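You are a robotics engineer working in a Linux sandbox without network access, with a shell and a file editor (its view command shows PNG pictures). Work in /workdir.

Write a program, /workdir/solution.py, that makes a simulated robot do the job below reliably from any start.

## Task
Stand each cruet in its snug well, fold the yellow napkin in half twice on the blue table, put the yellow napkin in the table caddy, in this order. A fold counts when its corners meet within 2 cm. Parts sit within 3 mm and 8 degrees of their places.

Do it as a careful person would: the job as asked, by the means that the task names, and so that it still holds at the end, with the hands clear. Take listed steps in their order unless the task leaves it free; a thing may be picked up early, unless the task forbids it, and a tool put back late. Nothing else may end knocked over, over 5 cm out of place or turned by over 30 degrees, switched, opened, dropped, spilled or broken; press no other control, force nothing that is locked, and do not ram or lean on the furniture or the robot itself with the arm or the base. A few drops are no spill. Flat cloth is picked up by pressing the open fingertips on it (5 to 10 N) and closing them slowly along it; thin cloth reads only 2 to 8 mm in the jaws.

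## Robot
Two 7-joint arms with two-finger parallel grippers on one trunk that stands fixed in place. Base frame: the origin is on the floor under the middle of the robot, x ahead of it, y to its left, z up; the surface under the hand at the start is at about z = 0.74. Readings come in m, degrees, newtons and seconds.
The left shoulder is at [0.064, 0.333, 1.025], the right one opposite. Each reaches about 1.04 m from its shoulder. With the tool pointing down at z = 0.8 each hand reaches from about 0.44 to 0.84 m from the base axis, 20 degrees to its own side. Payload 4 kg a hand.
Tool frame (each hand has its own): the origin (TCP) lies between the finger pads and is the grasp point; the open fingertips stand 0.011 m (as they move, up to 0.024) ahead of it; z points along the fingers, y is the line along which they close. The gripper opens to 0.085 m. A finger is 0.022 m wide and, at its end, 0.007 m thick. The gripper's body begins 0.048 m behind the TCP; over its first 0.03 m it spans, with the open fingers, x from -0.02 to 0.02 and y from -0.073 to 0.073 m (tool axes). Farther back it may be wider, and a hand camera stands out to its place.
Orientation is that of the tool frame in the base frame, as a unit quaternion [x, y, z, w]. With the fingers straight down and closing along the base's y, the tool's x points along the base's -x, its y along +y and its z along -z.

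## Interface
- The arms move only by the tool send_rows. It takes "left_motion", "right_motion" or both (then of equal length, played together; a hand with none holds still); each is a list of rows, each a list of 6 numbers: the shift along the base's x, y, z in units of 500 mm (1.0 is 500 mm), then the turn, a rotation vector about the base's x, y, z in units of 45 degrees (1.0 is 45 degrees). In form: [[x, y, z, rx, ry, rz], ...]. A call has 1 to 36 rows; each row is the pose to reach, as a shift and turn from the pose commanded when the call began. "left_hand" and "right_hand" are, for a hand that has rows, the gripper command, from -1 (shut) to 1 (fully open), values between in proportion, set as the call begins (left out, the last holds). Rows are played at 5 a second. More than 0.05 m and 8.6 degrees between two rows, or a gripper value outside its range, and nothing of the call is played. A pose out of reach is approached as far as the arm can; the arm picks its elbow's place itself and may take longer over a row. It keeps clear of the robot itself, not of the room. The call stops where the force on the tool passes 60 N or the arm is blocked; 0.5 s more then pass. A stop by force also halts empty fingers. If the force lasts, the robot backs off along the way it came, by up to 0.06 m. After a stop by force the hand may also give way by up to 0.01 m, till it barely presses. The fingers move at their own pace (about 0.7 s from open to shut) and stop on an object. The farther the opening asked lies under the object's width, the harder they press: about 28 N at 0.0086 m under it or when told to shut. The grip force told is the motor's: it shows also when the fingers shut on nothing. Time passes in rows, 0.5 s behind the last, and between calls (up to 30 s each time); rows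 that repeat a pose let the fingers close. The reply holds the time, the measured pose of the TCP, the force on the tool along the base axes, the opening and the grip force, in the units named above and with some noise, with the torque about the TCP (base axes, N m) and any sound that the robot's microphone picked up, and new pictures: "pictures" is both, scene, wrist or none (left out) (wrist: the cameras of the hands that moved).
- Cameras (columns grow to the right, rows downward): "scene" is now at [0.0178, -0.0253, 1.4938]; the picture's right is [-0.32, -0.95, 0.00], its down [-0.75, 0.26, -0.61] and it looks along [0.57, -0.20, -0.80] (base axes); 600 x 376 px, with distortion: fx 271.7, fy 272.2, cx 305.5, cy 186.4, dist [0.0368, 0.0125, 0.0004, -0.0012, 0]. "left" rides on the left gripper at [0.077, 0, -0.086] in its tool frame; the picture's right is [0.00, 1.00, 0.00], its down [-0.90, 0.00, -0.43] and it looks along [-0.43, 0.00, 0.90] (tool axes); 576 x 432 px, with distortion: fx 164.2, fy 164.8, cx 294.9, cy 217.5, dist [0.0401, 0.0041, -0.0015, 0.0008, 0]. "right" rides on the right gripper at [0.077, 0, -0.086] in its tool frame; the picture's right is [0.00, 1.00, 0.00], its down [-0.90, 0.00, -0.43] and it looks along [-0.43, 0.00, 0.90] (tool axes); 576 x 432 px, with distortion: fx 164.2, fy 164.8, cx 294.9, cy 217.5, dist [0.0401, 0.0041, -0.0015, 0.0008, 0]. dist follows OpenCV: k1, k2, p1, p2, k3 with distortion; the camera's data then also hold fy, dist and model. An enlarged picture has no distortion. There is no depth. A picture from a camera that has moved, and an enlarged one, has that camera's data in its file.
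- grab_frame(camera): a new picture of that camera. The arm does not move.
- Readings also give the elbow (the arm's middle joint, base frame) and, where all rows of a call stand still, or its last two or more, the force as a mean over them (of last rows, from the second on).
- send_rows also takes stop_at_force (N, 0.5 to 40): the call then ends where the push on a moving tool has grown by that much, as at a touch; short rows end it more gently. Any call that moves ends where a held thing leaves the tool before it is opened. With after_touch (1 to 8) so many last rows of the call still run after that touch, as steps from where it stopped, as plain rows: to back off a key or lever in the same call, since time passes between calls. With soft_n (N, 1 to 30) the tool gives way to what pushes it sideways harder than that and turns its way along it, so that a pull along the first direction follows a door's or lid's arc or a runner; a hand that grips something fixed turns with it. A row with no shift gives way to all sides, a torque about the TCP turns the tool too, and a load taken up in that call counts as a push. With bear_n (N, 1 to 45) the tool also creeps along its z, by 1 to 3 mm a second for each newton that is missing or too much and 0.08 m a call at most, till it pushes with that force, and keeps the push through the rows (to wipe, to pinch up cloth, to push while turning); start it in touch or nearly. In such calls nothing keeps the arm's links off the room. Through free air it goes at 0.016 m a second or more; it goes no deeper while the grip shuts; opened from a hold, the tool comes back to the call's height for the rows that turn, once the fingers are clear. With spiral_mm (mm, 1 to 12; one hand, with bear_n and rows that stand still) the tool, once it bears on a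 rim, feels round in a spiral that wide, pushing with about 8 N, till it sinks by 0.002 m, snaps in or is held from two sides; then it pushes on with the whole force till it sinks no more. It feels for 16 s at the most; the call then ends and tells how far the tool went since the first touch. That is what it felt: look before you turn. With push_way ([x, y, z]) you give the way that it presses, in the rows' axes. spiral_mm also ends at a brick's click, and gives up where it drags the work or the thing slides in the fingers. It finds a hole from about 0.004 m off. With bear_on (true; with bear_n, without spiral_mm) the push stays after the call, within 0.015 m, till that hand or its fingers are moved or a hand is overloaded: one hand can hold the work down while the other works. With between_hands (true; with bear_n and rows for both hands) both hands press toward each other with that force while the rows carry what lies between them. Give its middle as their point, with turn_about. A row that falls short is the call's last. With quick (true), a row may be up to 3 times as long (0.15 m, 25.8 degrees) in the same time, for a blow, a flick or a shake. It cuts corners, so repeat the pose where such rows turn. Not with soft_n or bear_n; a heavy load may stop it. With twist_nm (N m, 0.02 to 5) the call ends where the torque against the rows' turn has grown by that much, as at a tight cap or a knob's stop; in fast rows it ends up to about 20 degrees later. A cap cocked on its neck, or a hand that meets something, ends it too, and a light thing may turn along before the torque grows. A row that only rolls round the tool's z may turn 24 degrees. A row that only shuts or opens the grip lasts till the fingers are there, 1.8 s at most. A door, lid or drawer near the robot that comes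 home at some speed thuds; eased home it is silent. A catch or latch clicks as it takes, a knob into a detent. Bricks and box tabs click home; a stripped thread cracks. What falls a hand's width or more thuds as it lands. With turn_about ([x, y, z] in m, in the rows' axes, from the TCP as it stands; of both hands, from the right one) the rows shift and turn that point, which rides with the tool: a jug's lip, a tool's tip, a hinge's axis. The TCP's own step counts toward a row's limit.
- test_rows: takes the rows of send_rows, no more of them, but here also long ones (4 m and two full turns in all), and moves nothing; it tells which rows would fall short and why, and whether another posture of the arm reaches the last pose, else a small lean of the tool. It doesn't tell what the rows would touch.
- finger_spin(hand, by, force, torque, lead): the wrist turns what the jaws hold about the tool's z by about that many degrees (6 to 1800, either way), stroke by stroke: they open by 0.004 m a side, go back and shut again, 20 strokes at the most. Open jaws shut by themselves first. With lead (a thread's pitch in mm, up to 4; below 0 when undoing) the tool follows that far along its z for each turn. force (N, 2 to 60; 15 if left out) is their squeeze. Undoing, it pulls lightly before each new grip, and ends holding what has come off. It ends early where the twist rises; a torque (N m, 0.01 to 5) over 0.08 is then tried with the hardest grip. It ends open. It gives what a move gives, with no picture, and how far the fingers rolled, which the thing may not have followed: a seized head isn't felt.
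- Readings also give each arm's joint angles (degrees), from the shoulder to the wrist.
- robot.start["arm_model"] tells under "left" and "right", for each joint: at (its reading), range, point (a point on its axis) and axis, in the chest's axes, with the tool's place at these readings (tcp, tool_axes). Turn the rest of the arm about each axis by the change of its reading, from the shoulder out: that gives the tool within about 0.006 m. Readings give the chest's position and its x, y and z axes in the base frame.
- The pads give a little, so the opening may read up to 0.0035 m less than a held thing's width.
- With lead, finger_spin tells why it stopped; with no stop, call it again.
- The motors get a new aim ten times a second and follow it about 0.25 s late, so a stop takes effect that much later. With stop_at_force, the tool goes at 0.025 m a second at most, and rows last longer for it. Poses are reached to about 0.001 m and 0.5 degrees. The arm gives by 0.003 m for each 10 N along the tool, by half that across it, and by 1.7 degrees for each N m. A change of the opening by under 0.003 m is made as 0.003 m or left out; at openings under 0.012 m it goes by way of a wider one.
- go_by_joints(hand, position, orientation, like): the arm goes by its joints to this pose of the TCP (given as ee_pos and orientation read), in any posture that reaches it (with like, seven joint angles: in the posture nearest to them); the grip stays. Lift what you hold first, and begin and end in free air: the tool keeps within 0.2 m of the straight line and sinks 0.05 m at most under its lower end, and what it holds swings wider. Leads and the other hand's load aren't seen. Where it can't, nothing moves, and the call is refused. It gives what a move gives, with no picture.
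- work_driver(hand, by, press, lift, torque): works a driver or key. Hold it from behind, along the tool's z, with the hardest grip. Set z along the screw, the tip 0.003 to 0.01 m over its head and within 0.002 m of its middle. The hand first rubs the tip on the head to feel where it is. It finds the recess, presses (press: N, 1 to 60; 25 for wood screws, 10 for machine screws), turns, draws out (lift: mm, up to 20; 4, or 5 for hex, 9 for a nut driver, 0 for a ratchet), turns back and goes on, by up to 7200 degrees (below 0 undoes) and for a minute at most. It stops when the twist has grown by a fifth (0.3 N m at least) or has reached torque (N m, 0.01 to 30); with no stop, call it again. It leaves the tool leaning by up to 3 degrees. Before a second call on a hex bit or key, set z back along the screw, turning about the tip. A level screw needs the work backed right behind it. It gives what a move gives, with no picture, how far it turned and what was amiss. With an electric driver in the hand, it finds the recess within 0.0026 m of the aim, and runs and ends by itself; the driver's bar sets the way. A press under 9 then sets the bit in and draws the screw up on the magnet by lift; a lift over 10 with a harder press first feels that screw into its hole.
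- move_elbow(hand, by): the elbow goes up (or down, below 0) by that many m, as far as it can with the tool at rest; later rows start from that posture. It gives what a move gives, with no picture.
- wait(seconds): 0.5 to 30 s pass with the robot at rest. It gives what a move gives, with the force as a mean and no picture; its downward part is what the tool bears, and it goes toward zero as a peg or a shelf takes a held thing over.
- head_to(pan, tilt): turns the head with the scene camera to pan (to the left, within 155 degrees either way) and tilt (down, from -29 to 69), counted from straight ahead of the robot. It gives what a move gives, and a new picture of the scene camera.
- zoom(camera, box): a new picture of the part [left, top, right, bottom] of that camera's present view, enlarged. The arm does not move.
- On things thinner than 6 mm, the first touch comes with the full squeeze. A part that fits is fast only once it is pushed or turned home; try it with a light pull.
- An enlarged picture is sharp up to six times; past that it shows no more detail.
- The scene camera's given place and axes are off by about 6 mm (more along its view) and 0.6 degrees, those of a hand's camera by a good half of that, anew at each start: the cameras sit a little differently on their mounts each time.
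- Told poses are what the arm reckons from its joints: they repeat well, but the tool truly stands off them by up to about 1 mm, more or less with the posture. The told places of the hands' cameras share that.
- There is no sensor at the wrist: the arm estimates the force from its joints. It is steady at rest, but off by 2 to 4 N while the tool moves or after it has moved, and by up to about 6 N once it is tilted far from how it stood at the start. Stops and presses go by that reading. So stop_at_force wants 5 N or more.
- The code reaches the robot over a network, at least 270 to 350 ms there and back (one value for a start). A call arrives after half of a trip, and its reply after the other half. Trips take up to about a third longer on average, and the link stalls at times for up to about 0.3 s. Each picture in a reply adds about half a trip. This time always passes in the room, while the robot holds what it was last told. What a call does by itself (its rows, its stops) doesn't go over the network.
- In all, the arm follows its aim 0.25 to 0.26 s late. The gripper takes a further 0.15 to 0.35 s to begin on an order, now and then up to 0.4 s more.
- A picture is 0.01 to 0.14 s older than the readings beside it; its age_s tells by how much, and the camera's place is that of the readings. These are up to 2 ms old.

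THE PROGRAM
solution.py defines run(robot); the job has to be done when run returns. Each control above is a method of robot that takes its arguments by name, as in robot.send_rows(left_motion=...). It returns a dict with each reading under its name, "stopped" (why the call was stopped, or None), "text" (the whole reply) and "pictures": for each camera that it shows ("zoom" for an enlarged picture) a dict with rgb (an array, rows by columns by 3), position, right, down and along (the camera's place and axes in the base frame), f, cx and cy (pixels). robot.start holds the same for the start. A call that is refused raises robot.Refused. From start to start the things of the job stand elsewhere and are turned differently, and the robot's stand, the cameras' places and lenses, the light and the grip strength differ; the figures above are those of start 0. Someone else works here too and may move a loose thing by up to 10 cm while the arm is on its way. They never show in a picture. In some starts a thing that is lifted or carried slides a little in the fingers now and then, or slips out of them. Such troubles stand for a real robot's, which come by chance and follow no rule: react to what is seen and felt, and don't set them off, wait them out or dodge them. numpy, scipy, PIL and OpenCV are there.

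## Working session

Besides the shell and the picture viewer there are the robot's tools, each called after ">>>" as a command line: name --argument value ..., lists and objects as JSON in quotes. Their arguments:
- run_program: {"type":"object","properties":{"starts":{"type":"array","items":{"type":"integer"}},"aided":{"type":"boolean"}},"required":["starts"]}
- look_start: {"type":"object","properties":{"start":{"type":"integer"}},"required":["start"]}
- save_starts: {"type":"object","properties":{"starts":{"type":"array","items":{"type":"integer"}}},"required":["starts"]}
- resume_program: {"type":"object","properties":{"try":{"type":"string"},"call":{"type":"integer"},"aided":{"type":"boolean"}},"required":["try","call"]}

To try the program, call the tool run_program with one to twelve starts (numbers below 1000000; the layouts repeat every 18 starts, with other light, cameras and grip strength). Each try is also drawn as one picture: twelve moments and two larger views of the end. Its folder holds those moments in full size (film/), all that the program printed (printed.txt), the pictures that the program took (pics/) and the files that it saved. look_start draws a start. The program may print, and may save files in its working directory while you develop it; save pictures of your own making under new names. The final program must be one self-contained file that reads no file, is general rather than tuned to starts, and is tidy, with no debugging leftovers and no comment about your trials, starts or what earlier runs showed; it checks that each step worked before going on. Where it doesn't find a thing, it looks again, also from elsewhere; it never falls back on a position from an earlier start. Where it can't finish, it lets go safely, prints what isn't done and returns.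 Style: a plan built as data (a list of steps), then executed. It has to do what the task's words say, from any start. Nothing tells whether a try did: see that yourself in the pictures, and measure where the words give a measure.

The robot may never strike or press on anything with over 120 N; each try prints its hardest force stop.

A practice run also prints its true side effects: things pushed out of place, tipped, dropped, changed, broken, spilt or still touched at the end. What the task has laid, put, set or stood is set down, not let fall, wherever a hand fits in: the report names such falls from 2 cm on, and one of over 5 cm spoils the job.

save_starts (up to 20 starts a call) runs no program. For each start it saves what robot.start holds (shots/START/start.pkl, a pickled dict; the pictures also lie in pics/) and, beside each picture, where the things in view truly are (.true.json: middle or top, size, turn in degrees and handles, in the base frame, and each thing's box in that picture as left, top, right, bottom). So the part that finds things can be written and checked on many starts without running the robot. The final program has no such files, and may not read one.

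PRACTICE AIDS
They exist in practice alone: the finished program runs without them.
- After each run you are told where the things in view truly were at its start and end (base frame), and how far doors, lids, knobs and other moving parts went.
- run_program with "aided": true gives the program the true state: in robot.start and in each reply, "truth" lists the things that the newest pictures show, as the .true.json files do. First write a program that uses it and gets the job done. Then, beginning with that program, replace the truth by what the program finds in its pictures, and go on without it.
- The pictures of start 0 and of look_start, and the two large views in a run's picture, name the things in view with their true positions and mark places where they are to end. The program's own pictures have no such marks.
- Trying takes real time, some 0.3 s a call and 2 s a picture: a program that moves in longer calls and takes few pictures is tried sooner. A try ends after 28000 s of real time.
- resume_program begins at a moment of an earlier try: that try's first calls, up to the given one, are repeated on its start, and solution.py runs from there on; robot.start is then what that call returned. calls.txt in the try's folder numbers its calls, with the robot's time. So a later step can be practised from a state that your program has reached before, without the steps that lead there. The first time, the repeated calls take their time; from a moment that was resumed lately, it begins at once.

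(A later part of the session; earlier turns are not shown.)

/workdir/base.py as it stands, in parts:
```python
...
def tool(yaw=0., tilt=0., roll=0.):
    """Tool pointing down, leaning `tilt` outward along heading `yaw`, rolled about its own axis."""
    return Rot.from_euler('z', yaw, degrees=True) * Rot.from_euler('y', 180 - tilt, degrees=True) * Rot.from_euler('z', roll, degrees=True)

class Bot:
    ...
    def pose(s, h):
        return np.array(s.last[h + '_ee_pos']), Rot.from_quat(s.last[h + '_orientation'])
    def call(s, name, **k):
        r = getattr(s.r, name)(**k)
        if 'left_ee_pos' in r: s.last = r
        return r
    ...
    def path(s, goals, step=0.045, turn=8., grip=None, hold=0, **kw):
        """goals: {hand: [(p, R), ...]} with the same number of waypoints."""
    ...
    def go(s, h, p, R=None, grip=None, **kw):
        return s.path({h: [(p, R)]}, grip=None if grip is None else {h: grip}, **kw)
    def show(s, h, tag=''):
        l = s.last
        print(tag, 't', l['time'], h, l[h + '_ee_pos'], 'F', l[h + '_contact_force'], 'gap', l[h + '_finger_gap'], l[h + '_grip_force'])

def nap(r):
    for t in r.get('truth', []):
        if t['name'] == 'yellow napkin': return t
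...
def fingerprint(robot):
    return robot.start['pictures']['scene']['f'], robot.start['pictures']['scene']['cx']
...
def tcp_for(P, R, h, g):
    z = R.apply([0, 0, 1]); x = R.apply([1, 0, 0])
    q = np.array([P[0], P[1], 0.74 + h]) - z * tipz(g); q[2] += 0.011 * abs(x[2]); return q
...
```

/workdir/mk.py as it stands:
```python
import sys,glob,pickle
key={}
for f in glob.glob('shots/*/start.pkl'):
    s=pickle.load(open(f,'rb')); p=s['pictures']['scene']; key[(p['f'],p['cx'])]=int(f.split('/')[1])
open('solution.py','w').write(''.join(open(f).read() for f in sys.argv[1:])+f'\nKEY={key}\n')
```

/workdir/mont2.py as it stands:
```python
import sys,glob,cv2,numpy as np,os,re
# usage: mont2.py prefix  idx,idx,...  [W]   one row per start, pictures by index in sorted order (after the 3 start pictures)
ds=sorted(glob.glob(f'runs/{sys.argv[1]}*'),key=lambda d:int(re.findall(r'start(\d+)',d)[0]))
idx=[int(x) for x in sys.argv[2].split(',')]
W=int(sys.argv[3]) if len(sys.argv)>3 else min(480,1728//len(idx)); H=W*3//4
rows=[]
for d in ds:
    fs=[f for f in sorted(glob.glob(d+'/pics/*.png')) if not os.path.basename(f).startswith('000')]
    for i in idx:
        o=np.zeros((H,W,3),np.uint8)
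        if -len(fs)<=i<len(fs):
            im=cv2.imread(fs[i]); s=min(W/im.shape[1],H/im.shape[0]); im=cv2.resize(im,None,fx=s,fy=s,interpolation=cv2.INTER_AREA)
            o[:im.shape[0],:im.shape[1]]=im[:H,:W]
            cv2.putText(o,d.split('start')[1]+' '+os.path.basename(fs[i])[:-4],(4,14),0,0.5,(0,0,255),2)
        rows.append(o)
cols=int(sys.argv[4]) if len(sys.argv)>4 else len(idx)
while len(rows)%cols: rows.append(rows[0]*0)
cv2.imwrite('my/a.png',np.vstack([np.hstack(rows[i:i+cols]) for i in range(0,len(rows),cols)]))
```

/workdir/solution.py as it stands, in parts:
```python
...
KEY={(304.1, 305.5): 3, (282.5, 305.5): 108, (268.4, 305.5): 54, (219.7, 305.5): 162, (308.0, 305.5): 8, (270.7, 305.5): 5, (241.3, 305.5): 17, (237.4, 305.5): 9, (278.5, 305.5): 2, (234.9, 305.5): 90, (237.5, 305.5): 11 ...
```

View /workdir/my/a.png

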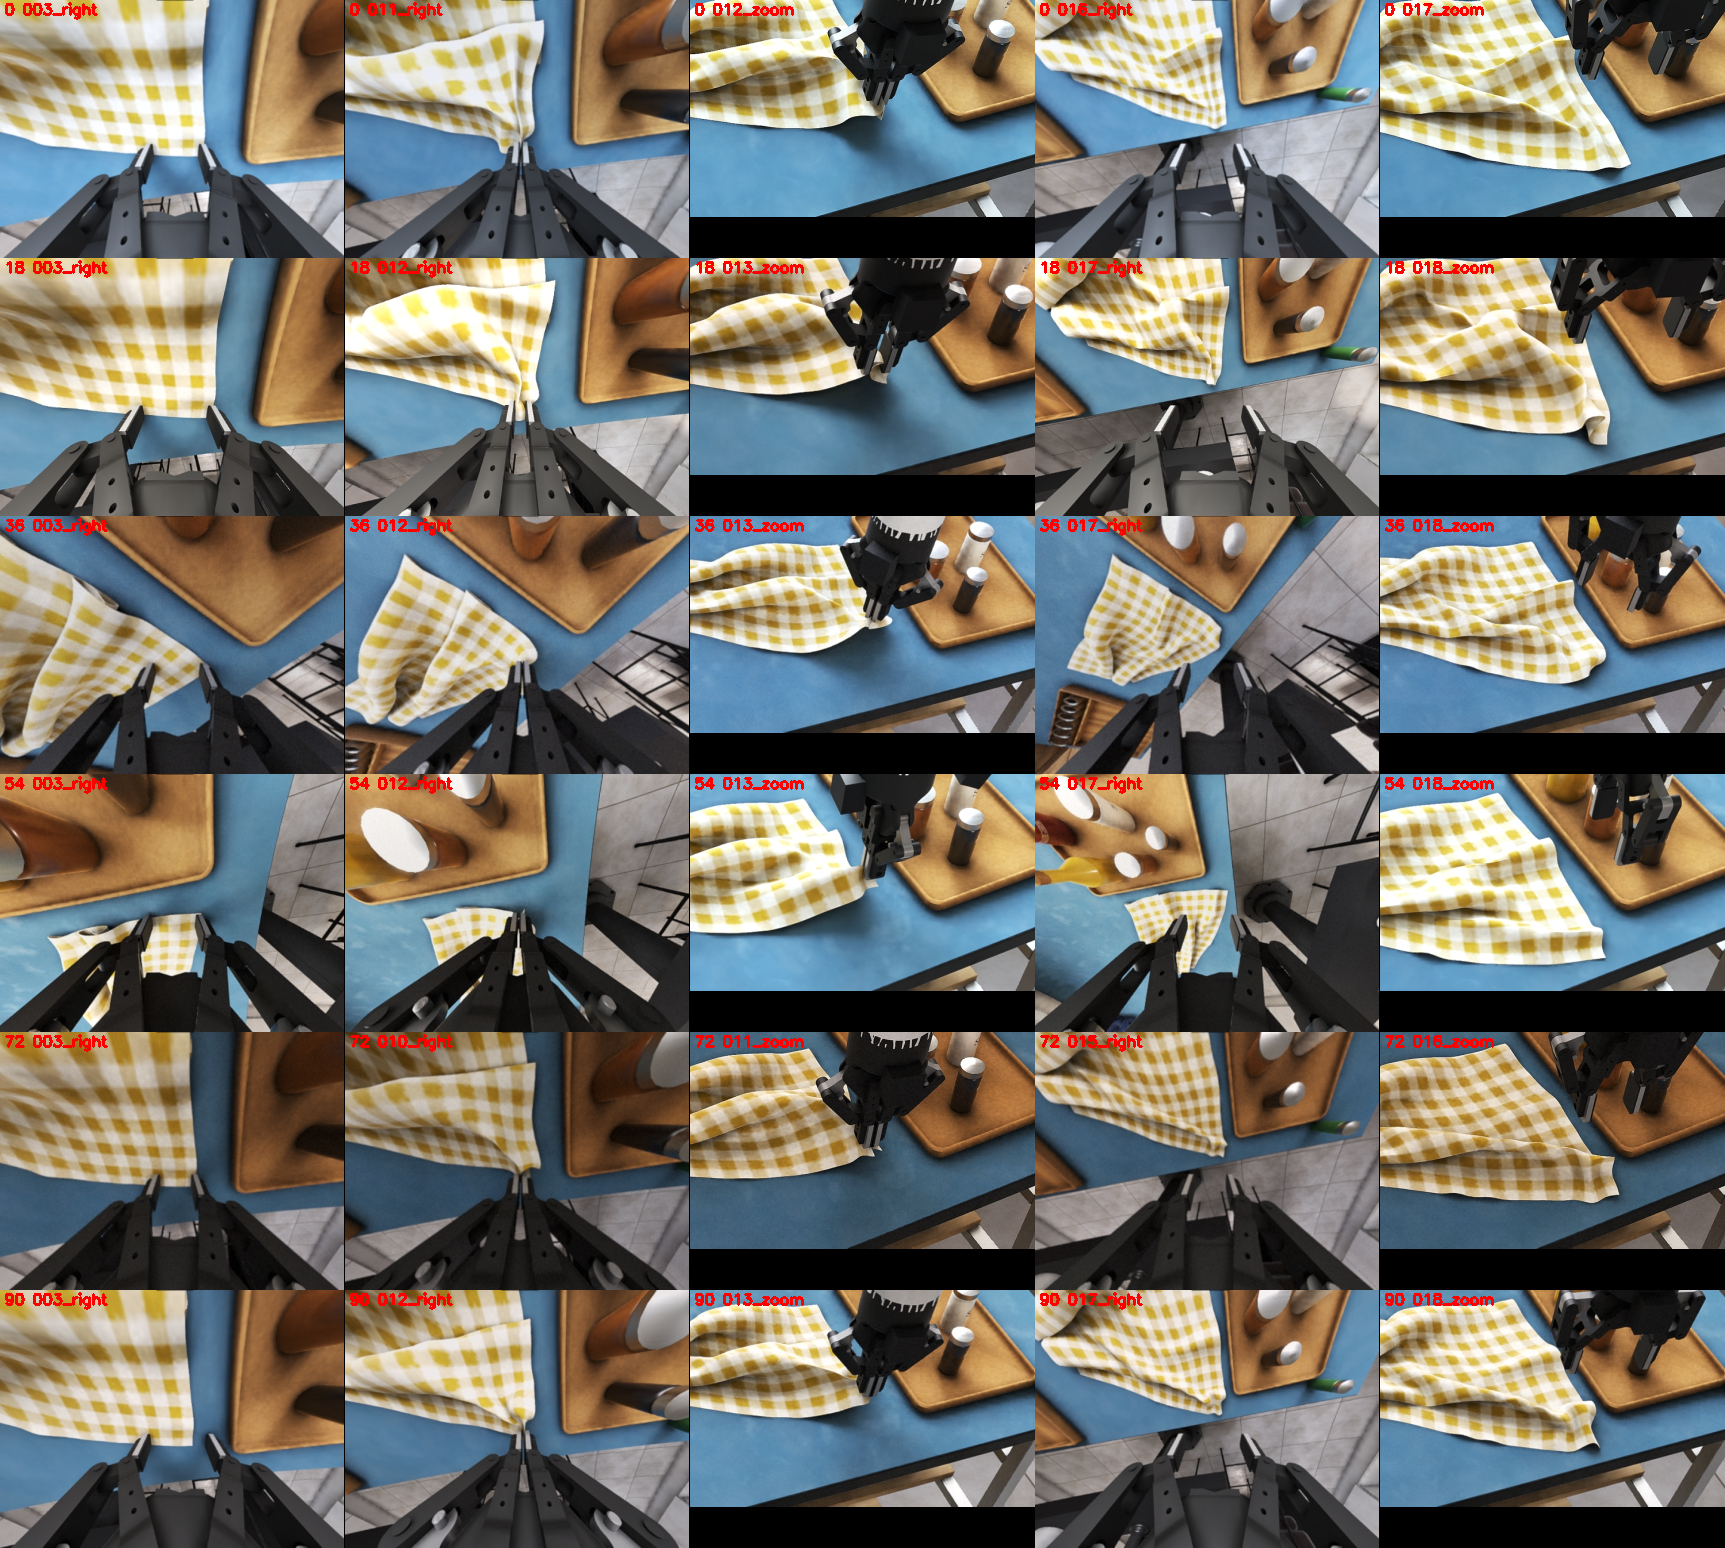

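```bash
cd /workdir; cat >> base.py <<'EOF'
SH = {'left': np.array([0.064, 0.333, 1.025]), 'right': np.array([0.064, -0.333, 1.025])}
LOG = open('log.txt', 'w')
def log(*a): print(*a, file=LOG, flush=True)
def _show(s, h, tag=''):
    l = s.last
    log(tag, 't', l['time'], h, l[h + '_ee_pos'], 'F', l[h + '_contact_force'], 'gap', l[h + '_finger_gap'], l[h + '_grip_force'], 'q', l[h + '_joint angles'])
Bot.show = _show
def corners(b):
    n = nap(b.last)
    return None if n is None else np.array(n['own_corners'])
def brief(r, tag=''):
    n = nap(r)
    if n: log(tag, '   nap', n['own_corners'], 'top', n['top_z'], 'open', n['lies_open'])
def reach(h, p, R): return np.linalg.norm(p - R.apply([0, 0, 0.3095]) - SH[h])
def lean(h, P, ht, yaw, roll=0, least=0, g=0.0, lim=0.70):
    for t in range(least, 60, 1):
        R = tool(yaw, t, roll); p = tcp_for(P, R, ht, g)
        if reach(h, p, R) < lim: break
    return p, R
def pinch2(b, hands, g0, N=7, step=0.015):
    k = {h + '_motion': [[0] * 6] * 3 for h in hands}
    b.call('send_rows', **k, bear_n=N, push_way=[0, 0, -1])
    for h in hands: b.show(h, 'bear')
    n = int(np.ceil(g0 / step))
    for g in np.linspace(g0, 0, n + 1)[1:]:
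        k = {h + '_motion': [[0] * 6] * 2 for h in hands}; k.update({h + '_hand': float(g / 0.085 * 2 - 1) for h in hands})
        b.call('send_rows', **k, bear_n=N, push_way=[0, 0, -1])
    for h in hands: b.show(h, 'closed')
def yawof(v): return float(np.degrees(np.arctan2(v[1], v[0])))
def unit(a): return np.array([np.cos(np.radians(a)), np.sin(np.radians(a)), 0.])
EOF
cat > e4.py <<'EOF'
def run(robot):
    b = Bot(robot); k = KEY[fingerprint(robot)] // 18
    pre, g, a, d = [('none',0.04,0.027,0.006),('drag',0.04,0.027,0.011),('pinch',0.04,0.027,0.011),('pinch',0.05,0.032,0.011),('pinch',0.032,0.023,0.011),('drag',0.05,0.032,0.011)][k]
    b.cams = dict(robot.start['pictures'])
    c = corners(b)
    if pre != 'none':
        b.go('left', [0.40, 0.15, 1.05], tool(0))
        e = c[2]-c[1]; e[2]=0; e/=np.linalg.norm(e); yaw=yawof(e)+90-10; nrm=unit(yaw); e=unit(yaw-90)
        R = tool(yaw)
        if pre == 'drag':
            P = c[1]+e*0.02+nrm*0.002
            b.path({'right':[(tcp_for(P,R,0.15,0),R),(tcp_for(P,R,0.004,0),R)]},grip={'right':0.0},hold=2,pictures='wrist')
            b.call('send_rows', right_motion=[[0]*6]*3, bear_n=6)
            b.call('send_rows', right_motion=[[-0.14*i/14/0.5,0,0,0,0,0] for i in range(1,15)], bear_n=6); b.show('right','dragged')
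        else:
            P = c[1]+e*0.03+nrm*0.004
            b.path({'right':[(tcp_for(P,R,0.15,0.04),R),(tcp_for(P,R,0.004,0.04),R)]},grip={'right':0.04},hold=2,pictures='wrist')
            pinch2(b,['right'],0.04)
            p=b.pose('right')[0]
            b.path({'right':[(p+[0,0,0.09],None),(p+[-0.10,0,0.09],tool(0)),(p+[-0.16,0,0.005],tool(0))]},step=0.02,grip={'right':0})
            b.go('right',b.pose('right')[0],grip=0.04,hold=3)
        b.go('right',[0.45,-0.42,0.95],tool(0),pictures='wrist') if b.go('right',b.pose('right')[0]+[0,0,0.08]) else 0
        brief(b.last,'pre'); c = corners(b)
    e = c[1]-c[2]; e[2]=0; e/=np.linalg.norm(e); yaw=yawof(e)-90; nrm=unit(yaw)
    PR = c[2]+e*a+nrm*0.011; PL = c[1]-e*a+nrm*d
    pl,RL = lean('left',PL,0.004,yaw,g=g); pr,RR = lean('right',PR,0.004,yaw,g=g)
    if reach('left',pl,RL)>0.68: pl += nrm*0.006
    b.path({'left':[(pl+[-0.02,0,0.1],RL),(pl,RL)],'right':[(pr+[0,0,0.1],RR),(pr,RR)]},grip={'left':g,'right':g},hold=2,pictures='wrist')
    pinch2(b,['left','right'],g)
    span = 0.32-2*a-g; yc=-0.33; xe=0.49
    def both(x,ht,s=span): return {'left':lean('left',[x,yc+s/2],ht,0,least=10),'right':lean('right',[x,yc-s/2],ht,0,least=10)}
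    def run_(pts,**k):
        w=[both(*p) for p in pts]
        b.path({h:[q[h] for q in w] for h in ['left','right']},**k); b.show('left'); b.show('right'); brief(b.last)
    b.path({h:[(b.pose(h)[0]+[0,0,0.04],None)] for h in ['left','right']},step=0.012,grip={'left':0,'right':0})
    run_([(0.55,0.2),(0.50,0.35),(xe-0.03,0.35)],step=0.025,hold=4,pictures='both')
    run_([(xe-0.01,0.31),(xe+0.21,0.14)],step=0.02,hold=2,pictures='wrist')
    run_([(xe+0.14,0.10),(xe+0.05,0.04)],step=0.02,hold=2,pictures='wrist')
    c = corners(b)
    mid=(c[0]+c[3])/2; e=c[0]-c[3]; e[2]=0; e/=np.linalg.norm(e); yaw=yawof(e)-90; nrm=unit(yaw)
    T={'left':mid+e*span/2+nrm*0.011,'right':mid-e*span/2+nrm*0.011}
    b.path({h:[lean(h,T[h],0.02,yaw),lean(h,T[h],0.008,yaw)] for h in T},step=0.012,hold=2,pictures='wrist'); brief(b.last,'down')
    b.path({h:[(b.pose(h)[0],None)] for h in T},grip={h:g+0.01 for h in T},hold=4)
    b.path({h:[(b.pose(h)[0]+[0,0,0.08],None)] for h in T},step=0.02)
    b.path({'left':[([0.42,0.05,1.0],tool(0))],'right':[([0.52,-0.33,0.95],tool(0,-10))]},pictures='both'); brief(b.last,'end')
    c=corners(b); print('gaps',(c[1]-c[0]).round(3),(c[2]-c[3]).round(3),'widths',np.linalg.norm(c[0]-c[3]).round(3),np.linalg.norm(c[1]-c[2]).round(3))
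EOF
python3 mk.py base.py e4.py
```

```text
(no output)
```

>>> run_program --starts '[0,18,36,54,72,90]' --aided true

```text
start 0: the program ran to its end; ended at 45 s after 13 calls; force stops 0; side effects: none; picture: runs/007_start0/film.png
truly, at the start (base frame, m): table caddy middle [0.61, 0.027, 0.753], turned -91.0 degrees; oil cruet middle [0.687, -0.572, 0.798], turned 10.0 degrees; vinegar cruet middle [0.732, -0.641, 0.793], turned -144.0 degrees; mustard cruet middle [0.613, -0.571, 0.776], turned 31.0 degrees; salt cruet middle [0.618, -0.639, 0.782], turned -41.0 degrees; pepper cruet middle [0.552, -0.595, 0.779], turned -15.0 degrees; herb cruet middle [0.484, -0.691, 0.77], turned -21.0 degrees; yellow napkin middle [0.66, -0.336, 0.749], its own corners [[0.79, -0.19, 0.741], [0.648, -0.19, 0.741], [0.512, -0.48, 0.741], [0.683, -0.476, 0.741]], 48% lying open; blue table top [0.813, -0.26, 0.74], turned -90.0 degrees; table caddy top [0.577, 0.028, 0.747], turned -91.0 degrees; cork tray middle [0.628, -0.61, 0.747], turned -90.0 degrees
truly, at the end (base frame, m): table caddy middle [0.61, 0.028, 0.753], turned -91.0 degrees; oil cruet middle [0.687, -0.572, 0.798], turned 10.0 degrees; vinegar cruet middle [0.732, -0.641, 0.793], turned -144.0 degrees; mustard cruet middle [0.613, -0.571, 0.776], turned 31.0 degrees; salt cruet middle [0.618, -0.639, 0.782], turned -41.0 degrees; pepper cruet middle [0.552, -0.595, 0.779], turned -15.0 degrees; herb cruet middle [0.484, -0.691, 0.77], turned -21.0 degrees; yellow napkin middle [0.634, -0.205, 0.756], its own corners [[0.669, -0.109, 0.741], [0.658, -0.093, 0.753], [0.55, -0.172, 0.743], [0.548, -0.244, 0.741]], 25% lying open; blue table top [0.813, -0.26, 0.74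], turned -90.0 degrees; table caddy top [0.577, 0.029, 0.747], turned -91.0 degrees; cork tray middle [0.628, -0.61, 0.747], turned -90.0 degrees
stopped: stopped in row 3 (right hand): the held thing left the tool; the commanded pose is now the measured one
gaps [-0.011  0.016  0.012] [0.002 0.072 0.002] widths 0.181 0.134

start 18: the program ran to its end; ended at 51 s after 19 calls; force stops 0; side effects: none; picture: runs/007_start18/film.png
truly, at the start (base frame, m): table caddy middle [0.61, 0.027, 0.753], turned -91.0 degrees; oil cruet middle [0.687, -0.572, 0.798], turned 10.0 degrees; vinegar cruet middle [0.732, -0.641, 0.793], turned -144.0 degrees; mustard cruet middle [0.613, -0.571, 0.776], turned 31.0 degrees; salt cruet middle [0.618, -0.639, 0.782], turned -41.0 degrees; pepper cruet middle [0.552, -0.595, 0.779], turned -15.0 degrees; herb cruet middle [0.484, -0.691, 0.77], turned -21.0 degrees; yellow napkin middle [0.66, -0.337, 0.749], its own corners [[0.79, -0.19, 0.741], [0.648, -0.19, 0.741], [0.512, -0.48, 0.741], [0.683, -0.477, 0.741]], 48% lying open; blue table top [0.813, -0.26, 0.74], turned -90.0 degrees; table caddy top [0.577, 0.028, 0.747], turned -91.0 degrees; cork tray middle [0.628, -0.61, 0.747], turned -90.0 degrees
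truly, at the end (base frame, m): table caddy middle [0.61, 0.027, 0.753], turned -91.0 degrees; oil cruet middle [0.687, -0.572, 0.798], turned 10.0 degrees; vinegar cruet middle [0.732, -0.641, 0.793], turned -144.0 degrees; mustard cruet middle [0.613, -0.571, 0.776], turned 31.0 degrees; salt cruet middle [0.618, -0.639, 0.782], turned -41.0 degrees; pepper cruet middle [0.552, -0.595, 0.779], turned -15.0 degrees; herb cruet middle [0.484, -0.691, 0.77], turned -21.0 degrees; yellow napkin middle [0.665, -0.337, 0.748], its own corners [[0.798, -0.189, 0.741], [0.647, -0.189, 0.741], [0.512, -0.48, 0.741], [0.682, -0.48, 0.741]], 50% lying open; blue table top [0.813, -0.26, 0.74], turned -90.0 degrees; table caddy top [0.577, 0.028, 0.747], turned -91.0 degrees; cork tray middle [0.628, -0.61, 0.747], turned -90.0 degrees
gaps [-0.151  0.     0.   ] [-0.17  0.    0.  ] widths 0.313 0.321

start 36: the program ran to its end; ended at 57 s after 23 calls; force stops 0; side effects: none; picture: runs/007_start36/film.png
truly, at the start (base frame, m): table caddy middle [0.61, 0.027, 0.753], turned -91.0 degrees; oil cruet middle [0.687, -0.572, 0.798], turned 10.0 degrees; vinegar cruet middle [0.732, -0.641, 0.793], turned -144.0 degrees; mustard cruet middle [0.613, -0.571, 0.776], turned 31.0 degrees; salt cruet middle [0.618, -0.639, 0.782], turned -41.0 degrees; pepper cruet middle [0.552, -0.595, 0.779], turned -15.0 degrees; herb cruet middle [0.484, -0.691, 0.77], turned -21.0 degrees; yellow napkin middle [0.66, -0.337, 0.749], its own corners [[0.79, -0.19, 0.741], [0.648, -0.19, 0.741], [0.512, -0.48, 0.741], [0.683, -0.477, 0.741]], 48% lying open; blue table top [0.813, -0.26, 0.74], turned -90.0 degrees; table caddy top [0.577, 0.028, 0.747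], turned -91.0 degrees; cork tray middle [0.628, -0.61, 0.747], turned -90.0 degrees
truly, at the end (base frame, m): table caddy middle [0.61, 0.027, 0.753], turned -91.0 degrees; oil cruet middle [0.687, -0.572, 0.798], turned 10.0 degrees; vinegar cruet middle [0.732, -0.641, 0.793], turned -144.0 degrees; mustard cruet middle [0.613, -0.571, 0.776], turned 31.0 degrees; salt cruet middle [0.618, -0.639, 0.782], turned -41.0 degrees; pepper cruet middle [0.552, -0.595, 0.779], turned -15.0 degrees; herb cruet middle [0.484, -0.691, 0.77], turned -21.0 degrees; yellow napkin middle [0.661, -0.337, 0.748], its own corners [[0.796, -0.191, 0.741], [0.648, -0.19, 0.741], [0.512, -0.48, 0.741], [0.682, -0.48, 0.741]], 49% lying open; blue table top [0.813, -0.26, 0.74], turned -90.0 degrees; table caddy top [0.577, 0.028, 0.747], turned -91.0 degrees; cork tray middle [0.628, -0.61, 0.747], turned -90.0 degrees
gaps [-0.148  0.001  0.   ] [-0.17  0.    0.  ] widths 0.311 0.32

start 54: the program ran to its end; ended at 55 s after 24 calls; force stops 0; side effects: none; picture: runs/007_start54/film.png
truly, at the start (base frame, m): table caddy middle [0.61, 0.027, 0.753], turned -91.0 degrees; oil cruet middle [0.687, -0.572, 0.798], turned 10.0 degrees; vinegar cruet middle [0.732, -0.641, 0.793], turned -144.0 degrees; mustard cruet middle [0.613, -0.571, 0.776], turned 31.0 degrees; salt cruet middle [0.618, -0.639, 0.782], turned -41.0 degrees; pepper cruet middle [0.552, -0.595, 0.779], turned -15.0 degrees; herb cruet middle [0.484, -0.691, 0.77], turned -21.0 degrees; yellow napkin middle [0.66, -0.337, 0.749], its own corners [[0.79, -0.19, 0.741], [0.648, -0.19, 0.741], [0.512, -0.48, 0.741], [0.683, -0.477, 0.741]], 48% lying open; blue table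 top [0.813, -0.26, 0.74], turned -90.0 degrees; table caddy top [0.577, 0.028, 0.747], turned -91.0 degrees; cork tray middle [0.628, -0.61, 0.747], turned -90.0 degrees
truly, at the end (base frame, m): table caddy middle [0.61, 0.027, 0.753], turned -91.0 degrees; oil cruet middle [0.687, -0.572, 0.798], turned 10.0 degrees; vinegar cruet middle [0.732, -0.641, 0.793], turned -144.0 degrees; mustard cruet middle [0.613, -0.571, 0.776], turned 31.0 degrees; salt cruet middle [0.618, -0.639, 0.782], turned -41.0 degrees; pepper cruet middle [0.552, -0.595, 0.779], turned -15.0 degrees; herb cruet middle [0.484, -0.691, 0.77], turned -21.0 degrees; yellow napkin middle [0.662, -0.336, 0.748], its own corners [[0.798, -0.191, 0.741], [0.648, -0.19, 0.741], [0.512, -0.48, 0.741], [0.685, -0.475, 0.741]], 50% lying open; blue table top [0.813, -0.26, 0.74], turned -90.0 degrees; table caddy top [0.577, 0.028, 0.747], turned -91.0 degrees; cork tray middle [0.628, -0.61, 0.747], turned -90.0 degrees
gaps [-0.15   0.001  0.   ] [-0.173 -0.005  0.   ] widths 0.306 0.32

start 72: the program ran to its end; ended at 59 s after 23 calls; force stops 0; side effects: none; picture: runs/007_start72/film.png
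truly, at the start (base frame, m): table caddy middle [0.61, 0.027, 0.753], turned -91.0 degrees; oil cruet middle [0.687, -0.572, 0.798], turned 10.0 degrees; vinegar cruet middle [0.732, -0.641, 0.793], turned -144.0 degrees; mustard cruet middle [0.613, -0.571, 0.776], turned 31.0 degrees; salt cruet middle [0.618, -0.639, 0.782], turned -41.0 degrees; pepper cruet middle [0.552, -0.595, 0.779], turned -15.0 degrees; herb cruet middle [0.484, -0.691, 0.77], turned -21.0 degrees; yellow napkin middle [0.66, -0.337, 0.749], its own corners [[0.79, -0.19, 0.741], [0.648, -0.19, 0.741], [0.512, -0.48, 0.741], [0.683, -0.477, 0.741]], 48% lying open; blue table top [0.813, -0.26, 0.74], turned -90.0 degrees; table caddy top [0.577, 0.028, 0.747], turned -91.0 degrees
truly, at the end (base frame, m): table caddy middle [0.61, 0.027, 0.753], turned -91.0 degrees; oil cruet middle [0.687, -0.572, 0.798], turned 10.0 degrees; vinegar cruet middle [0.732, -0.641, 0.793], turned -144.0 degrees; mustard cruet middle [0.613, -0.571, 0.776], turned 31.0 degrees; salt cruet middle [0.618, -0.639, 0.782], turned -41.0 degrees; pepper cruet middle [0.552, -0.595, 0.779], turned -15.0 degrees; herb cruet middle [0.484, -0.691, 0.77], turned -21.0 degrees; yellow napkin middle [0.661, -0.337, 0.748], its own corners [[0.793, -0.189, 0.741], [0.648, -0.19, 0.741], [0.512, -0.48, 0.741], [0.682, -0.479, 0.741]], 49% lying open; blue table top [0.813, -0.26, 0.74], turned -90.0 degrees; table caddy top [0.577, 0.028, 0.747], turned -91.0 degrees; cork tray middle [0.628, -0.61, 0.747], turned -90.0 degrees
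gaps [-0.145 -0.001  0.   ] [-0.17  -0.001  0.   ] widths 0.311 0.32

start 90: the program ran to its end; ended at 58 s after 20 calls; force stops 0; side effects: none; picture: runs/007_start90/film.png
truly, at the start (base frame, m): table caddy middle [0.61, 0.027, 0.753], turned -91.0 degrees; oil cruet middle [0.687, -0.572, 0.798], turned 10.0 degrees; vinegar cruet middle [0.732, -0.641, 0.793], turned -144.0 degrees; mustard cruet middle [0.613, -0.571, 0.776], turned 31.0 degrees; salt cruet middle [0.618, -0.639, 0.782], turned -41.0 degrees; pepper cruet middle [0.552, -0.595, 0.779], turned -15.0 degrees; herb cruet middle [0.484, -0.691, 0.77], turned -21.0 degrees; yellow napkin middle [0.66, -0.336, 0.749], its own corners [[0.79, -0.19, 0.741], [0.648, -0.19, 0.741], [0.512, -0.48, 0.741], [0.683, -0.476, 0.741]], 48% lying open; blue table top [0.813, -0.26, 0.74], turned -90.0 degrees; table caddy top [0.577, 0.028, 0.747], turned -91.0 degrees; cork tray middle [0.628, -0.61, 0.747], turned -90.0 degrees
truly, at the end (base frame, m): table caddy middle [0.61, 0.027, 0.753], turned -91.0 degrees; oil cruet middle [0.687, -0.572, 0.798], turned 10.0 degrees; vinegar cruet middle [0.732, -0.641, 0.793], turned -144.0 degrees; mustard cruet middle [0.613, -0.571, 0.776], turned 31.0 degrees; salt cruet middle [0.618, -0.639, 0.782], turned -41.0 degrees; pepper cruet middle [0.552, -0.595, 0.779], turned -15.0 degrees; herb cruet middle [0.484, -0.691, 0.77], turned -21.0 degrees; yellow napkin middle [0.623, -0.302, 0.749], its own corners [[0.622, -0.213, 0.741], [0.593, -0.161, 0.741], [0.522, -0.425, 0.745], [0.54, -0.364, 0.741]], 39% lying open; blue table top [0.813, -0.26, 0.74], turned -90.0 degrees; table caddy top [0.577, 0.028, 0.747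], turned -91.0 degrees; cork tray middle [0.628, -0.61, 0.747], turned -90.0 degrees
gaps [-0.029  0.052  0.   ] [-0.018 -0.061  0.004] widths 0.172 0.273
```

```bash
cd /workdir; cat runs/007_start36/log.txt; ls runs/007_start36/pics/*.png | xargs -n1 basename | tr '\n' ' '; python3 mont2.py 007 -11,-10,-8,-7,-5,-2 288
```

```text
bear t 7.4 right [0.6175, -0.2465, 0.917] F [0.4, -0.9, -0.2] gap 0.0395 0.1 q [40.0, 78.9, 112.8, 73.5, -85.1, 114.8, -174.9]
closed t 12.4 right [0.6173, -0.2469, 0.9041] F [1.3, -0.6, 0.3] gap 0.0 25.1 q [40.4, 79.9, 112.0, 74.8, -85.5, 113.6, -174.5]
pre    nap [[0.79, -0.19, 0.741], [0.648, -0.19, 0.741], [0.512, -0.48, 0.741], [0.683, -0.477, 0.741]] top 0.781 open 0.48
bear t 25.3 left [0.5787, -0.1423, 0.8973] F [1.5, 0.0, 0.2] gap 0.0403 0.0 q [39.3, 51.0, -13.2, 58.0, 19.8, 58.1, 145.1]
bear t 25.3 right [0.5187, -0.4531, 0.8719] F [1.0, -1.3, 0.8] gap 0.0399 0.0 q [27.1, 57.3, 81.3, 97.0, -57.6, 78.9, -136.5]
closed t 30.5 left [0.5795, -0.1418, 0.8816] F [0.1, -0.3, 1.2] gap 0.0 22.1 q [39.2, 51.9, -13.0, 59.2, 20.1, 56.1, 144.6]
closed t 30.5 right [0.5185, -0.4528, 0.8612] F [0.4, -0.4, 0.9] gap 0.0 24.9 q [26.9, 58.0, 80.5, 97.7, -58.5, 77.8, -135.9]
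 t 35.0 left [0.5661, -0.1676, 0.9371] F [0.3, 0.0, 1.5] gap 0.0 22.4 q [44.7, 50.5, -10.6, 51.6, 20.7, 64.9, 136.0]
 t 35.0 right [0.5328, -0.448, 0.9332] F [0.3, -1.0, -0.9] gap 0.0 24.8 q [30.0, 49.6, 83.5, 95.4, -53.9, 78.3, -130.0]
    nap [[0.79, -0.19, 0.741], [0.648, -0.19, 0.741], [0.512, -0.48, 0.741], [0.683, -0.477, 0.741]] top 0.781 open 0.48
 t 37.4 left [0.5574, -0.1714, 0.9489] F [-0.4, 0.2, -0.2] gap 0.0 22.7 q [46.0, 49.5, -10.1, 51.5, 20.9, 66.1, 134.1]
 t 37.4 right [0.5264, -0.4472, 0.9497] F [1.4, -0.3, -0.2] gap 0.0 25.2 q [26.1, 36.7, 66.8, 95.4, -39.2, 67.8, -140.0]
    nap [[0.79, -0.19, 0.741], [0.648, -0.19, 0.741], [0.512, -0.48, 0.741], [0.683, -0.477, 0.741]] top 0.781 open 0.48
 t 41.5 left [0.5357, -0.2176, 0.8062] F [0.3, -0.3, 0.6] gap 0.0 22.0 q [49.6, 67.3, -9.6, 37.6, 17.8, 70.0, 121.9]
 t 41.5 right [0.5358, -0.4432, 0.8052] F [1.2, 0.0, 0.4] gap 0.0 25.0 q [16.7, 44.8, 49.7, 108.5, -58.0, 44.2, -114.5]
    nap [[0.79, -0.19, 0.741], [0.648, -0.19, 0.741], [0.512, -0.48, 0.741], [0.683, -0.477, 0.741]] top 0.781 open 0.48
down    nap [[0.796, -0.191, 0.741], [0.648, -0.19, 0.741], [0.512, -0.48, 0.741], [0.682, -0.48, 0.741]] top 0.78 open 0.49
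end    nap [[0.796, -0.191, 0.741], [0.648, -0.19, 0.741], [0.512, -0.48, 0.741], [0.682, -0.48, 0.741]] top 0.78 open 0.49
000_left.png 000_right.png 000_scene.png 002_right.png 013_right.png 014_left.png 014_right.png 022_left.png 022_right.png 022_scene.png 023_left.png 023_right.png 024_left.png 024_right.png 026_left.png 026_right.png 030_left.png 030_right.png 030_scene.png 
```

View /workdir/my/a.png

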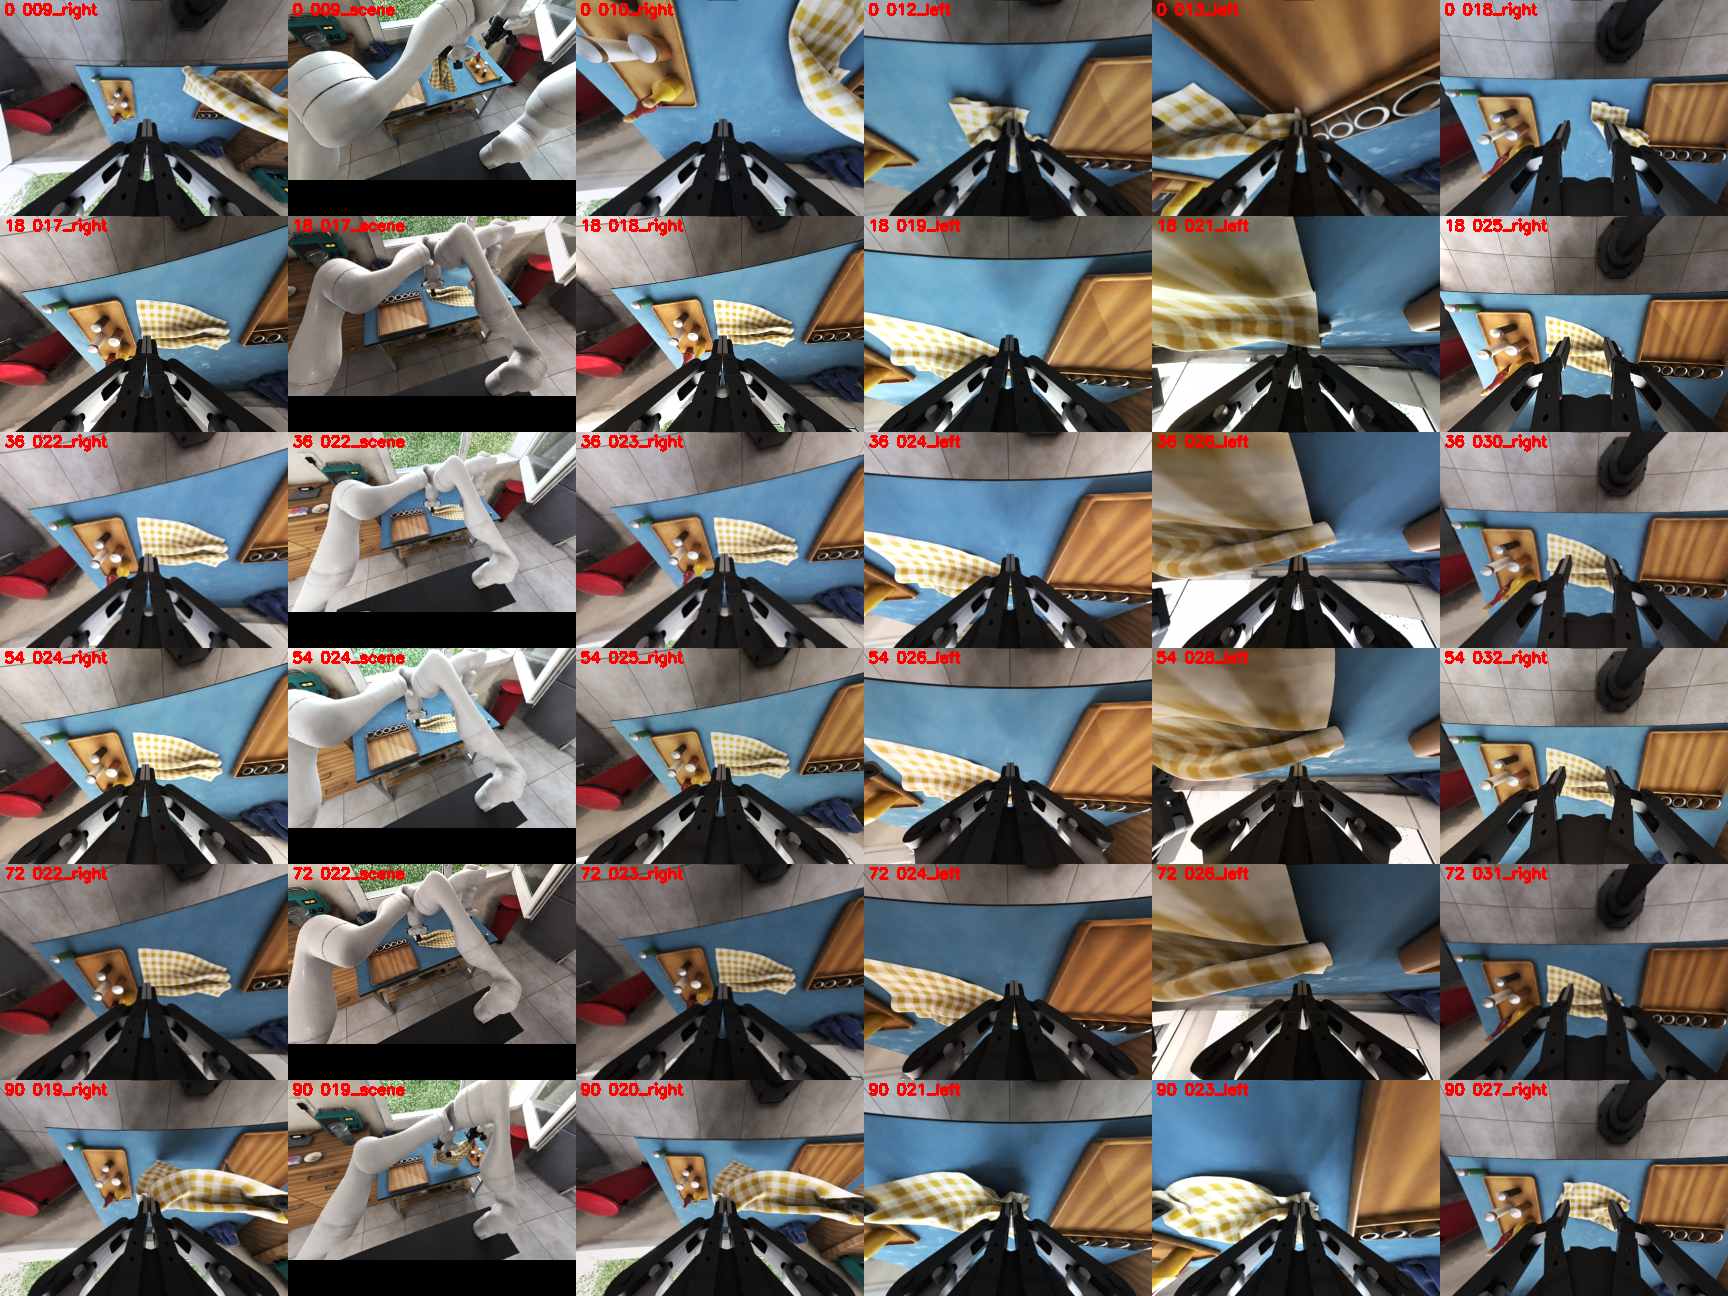

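```bash
cd /workdir; cat >> base.py <<'EOF'
class Kin:
    def __init__(s, start, h):
        m = start['arm_model'][h]; s.h = h
        s.q0 = np.radians(m['at']); s.lim = np.array(m['range'])
        c = np.array(start['chest position']); s.pt = np.array(m['point']) + c; s.ax = np.array(m['axis'])
        s.ax /= np.linalg.norm(s.ax, axis=1)[:, None]
        s.tcp = np.array(m['tcp']) + c; s.R0 = Rot.from_matrix(np.array(m['tool_axes']).T).as_matrix()
    def fk(s, q):
        R = np.eye(3); t = np.zeros(3); P = []; A = []
        for i in range(7):
            a = R @ s.ax[i]; p = R @ s.pt[i] + t; P.append(p); A.append(a)
            D = cv2.Rodrigues(a * (q[i] - s.q0[i]))[0]
            R = D @ R; t = D @ (t - p) + p
        return R @ s.tcp + t, R @ s.R0, np.array(P), np.array(A)
    def swivel(s, P):
        u = P[5] - P[1]; u /= np.linalg.norm(u); side = np.cross([0, 0, 1], u); side /= np.linalg.norm(side); up = np.cross(u, side)
        e = P[3] - P[1]; return np.arctan2(e @ side, e @ up) * (1 if s.h == 'left' else -1)
    def ik(s, p, R, sw=20.):
        R = R.as_matrix(); sw = np.radians(sw); sg = 1 if s.h == 'left' else -1
        w = p - R[:, 2] * 0.3095 - s.pt[1]
        head = np.arctan2(w[1], w[0])
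        q = np.array([-sg * head - sw, 0.8, -sw if s.h == 'right' else -sw, 1.3, sw, 0.9, 0.])
        def res(q):
            t, Rm, P, A = s.fk(q)
            return np.r_[p - t, 0.3 * cv2.Rodrigues(R @ Rm.T)[0].ravel(), 0.1 * (sw - s.swivel(P))], t, P, A
        _, Rm, _, A = s.fk(q); d = Rm.T @ R; q[6] = np.arctan2(d[1, 0] - d[0, 1], d[0, 0] + d[1, 1]) * np.sign(A[6] @ Rm[:, 2])
        for it in range(40):
            r, t, P, A = res(q)
            if np.abs(r).max() < 2e-4: break
            J = np.zeros((7, 7)); J[:3] = np.cross(A, t - P).T; J[3:6] = 0.3 * A.T
            for i in range(4):
                Q = P.copy(); Q[i + 1:] += 1e-4 * np.cross(A[i], P[i + 1:] - P[i]); J[6, i] = 0.1 * (s.swivel(Q) - s.swivel(P)) / 1e-4
            dq = np.linalg.solve(J.T @ J + 1e-5 * np.eye(7), J.T @ r); q = q + dq * min(1, 0.4 / np.abs(dq).max())
        else: return None
        return (np.degrees(q) + 180) % 360 - 180
EOF
cat > t1.py <<'EOF'
exec(open('base.py').read())
st=pickle.load(open('shots/0/start.pkl','rb'))
K={h:Kin(st,h) for h in SH}
print(K['right'].fk(np.radians([-36.8, 50.6, -34.8, 96.0, 38.1, 45.8, -40.7]))[0], [0.5332, -0.4626, 0.7692])
print(K['left'].fk(np.radians([63.8, 71.3, 47.3, 54.3, -48.0, 42.7, 0.7]))[0], [0.6393, -0.2136, 0.7713])
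for h,q in [('right',[-36.8, 50.6, -34.8, 96.0, 38.1, 45.8, -40.7]),('left',[63.8, 71.3, 47.3, 54.3, -48.0, 42.7, 0.7]),('left',st['left_joint angles']),('right',st['right_joint angles'])]: print(np.degrees(K[h].swivel(K[h].fk(np.radians(q))[2])))
for h,p,a in [('right',[0.53,-0.46,0.765],(0,0,0)),('right',[0.53,-0.46,0.765],(-25,0,0)),('right',[0.63,-0.22,0.765],(-30,0,0)),('right',[0.45,-0.45,1.1],(0,10,0)),('right',[0.7,-0.45,0.9],(0,10,0)),('left',[0.62,-0.22,0.765],(-25,28,0)),('left',[0.5,-0.22,0.765],(0,10,0)),('left',[0.45,-0.22,1.1],(0,35,0)),('left',[0.7,-0.22,0.9],(0,40,0))]:
    for sw in [0,20,40]:
        q=K[h].ik(np.array(p),tool(*a),sw); print(h,p,a,sw,None if q is None else q.round())
EOF
python3 t1.py
```

```text
[ 0.5329 -0.4629  0.7687] [0.5332, -0.4626, 0.7692]
[ 0.6403 -0.2133  0.7718] [0.6393, -0.2136, 0.7713]
27.074082573258725
-43.12896733154003
-1.520366256607923
-20.644296693711457
right [0.53, -0.46, 0.765] (0, 0, 0) 0 [ -15.   45.    1.   98.   -1.   38. -163.]
right [0.53, -0.46, 0.765] (0, 0, 0) 20 [-32.  48. -26.  97.  29.  42. 171.]
right [0.53, -0.46, 0.765] (0, 0, 0) 40 [-44.  57. -49.  97.  52.  53. 153.]
right [0.53, -0.46, 0.765] (-25, 0, 0) 0 [-15.  45.   1.  98.  -1.  38. 172.]
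right [0.53, -0.46, 0.765] (-25, 0, 0) 20 [-32.  48. -26.  97.  29.  42. 146.]
right [0.53, -0.46, 0.765] (-25, 0, 0) 40 [-44.  57. -49.  97.  52.  53. 128.]
right [0.63, -0.22, 0.765] (-30, 0, 0) 0 [ 11.  53.   1.  76.  -1.  50. 140.]
right [0.63, -0.22, 0.765] (-30, 0, 0) 20 [ -1.  56. -23.  75.  24.  53. 123.]
right [0.63, -0.22, 0.765] (-30, 0, 0) 40 [-11.  63. -45.  75.  46.  61. 109.]
right [0.45, -0.45, 1.1] (0, 10, 0) 0 [ -19.    6.    1.   91.   -4.   74. -159.]
right [0.45, -0.45, 1.1] (0, 10, 0) 20 [ -72.   15.  -67.   89.   13.   75. -176.]
right [0.45, -0.45, 1.1] (0, 10, 0) 40 [-78.  27. -89.  89.  29.  80. 169.]
right [0.7, -0.45, 0.9] (0, 10, 0) 0 [ -11.   46.    1.   64.   -3.   60. -167.]
right [0.7, -0.45, 0.9] (0, 10, 0) 20 [-23.  49. -25.  64.  19.  61. 180.]
right [0.7, -0.45, 0.9] (0, 10, 0) 40 [-32.  55. -48.  63.  41.  67. 168.]
left [0.62, -0.22, 0.765] (-25, 28, 0) 0 [ 49.  65.   1.  56.  18.  34. 144.]
left [0.62, -0.22, 0.765] (-25, 28, 0) 20 [ 41.  67. -20.  56.  47.  40. 128.]
left [0.62, -0.22, 0.765] (-25, 28, 0) 40 [ 34.  72. -41.  55.  70.  49. 120.]
left [0.5, -0.22, 0.765] (0, 10, 0) 0 [ 55.  66.   2.  48.   8.  61. 122.]
left [0.5, -0.22, 0.765] (0, 10, 0) 20 [ 48.  68. -20.  47.  30.  64. 112.]
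left [0.5, -0.22, 0.765] (0, 10, 0) 40 [ 42.  72. -41.  47.  51.  70. 104.]
left [0.45, -0.22, 1.1] (0, 35, 0) 0 [ 69.  41.   2.  47.  32.  79. 109.]
left [0.45, -0.22, 1.1] (0, 35, 0) 20 [ 60.  43. -25.  46.  51.  85. 102.]
left [0.45, -0.22, 1.1] (0, 35, 0) 40 [ 52.  48. -49.  46.  69.  93.  98.]
left [0.7, -0.22, 0.9] (0, 40, 0) 0 [ 52.  69.   3.  28.  33.  60. 118.]
left [0.7, -0.22, 0.9] (0, 40, 0) 20 [ 47.  70. -19.  27.  54.  64. 113.]
left [0.7, -0.22, 0.9] (0, 40, 0) 40 [ 44.  73. -40.  27.  75.  69. 111.]
```

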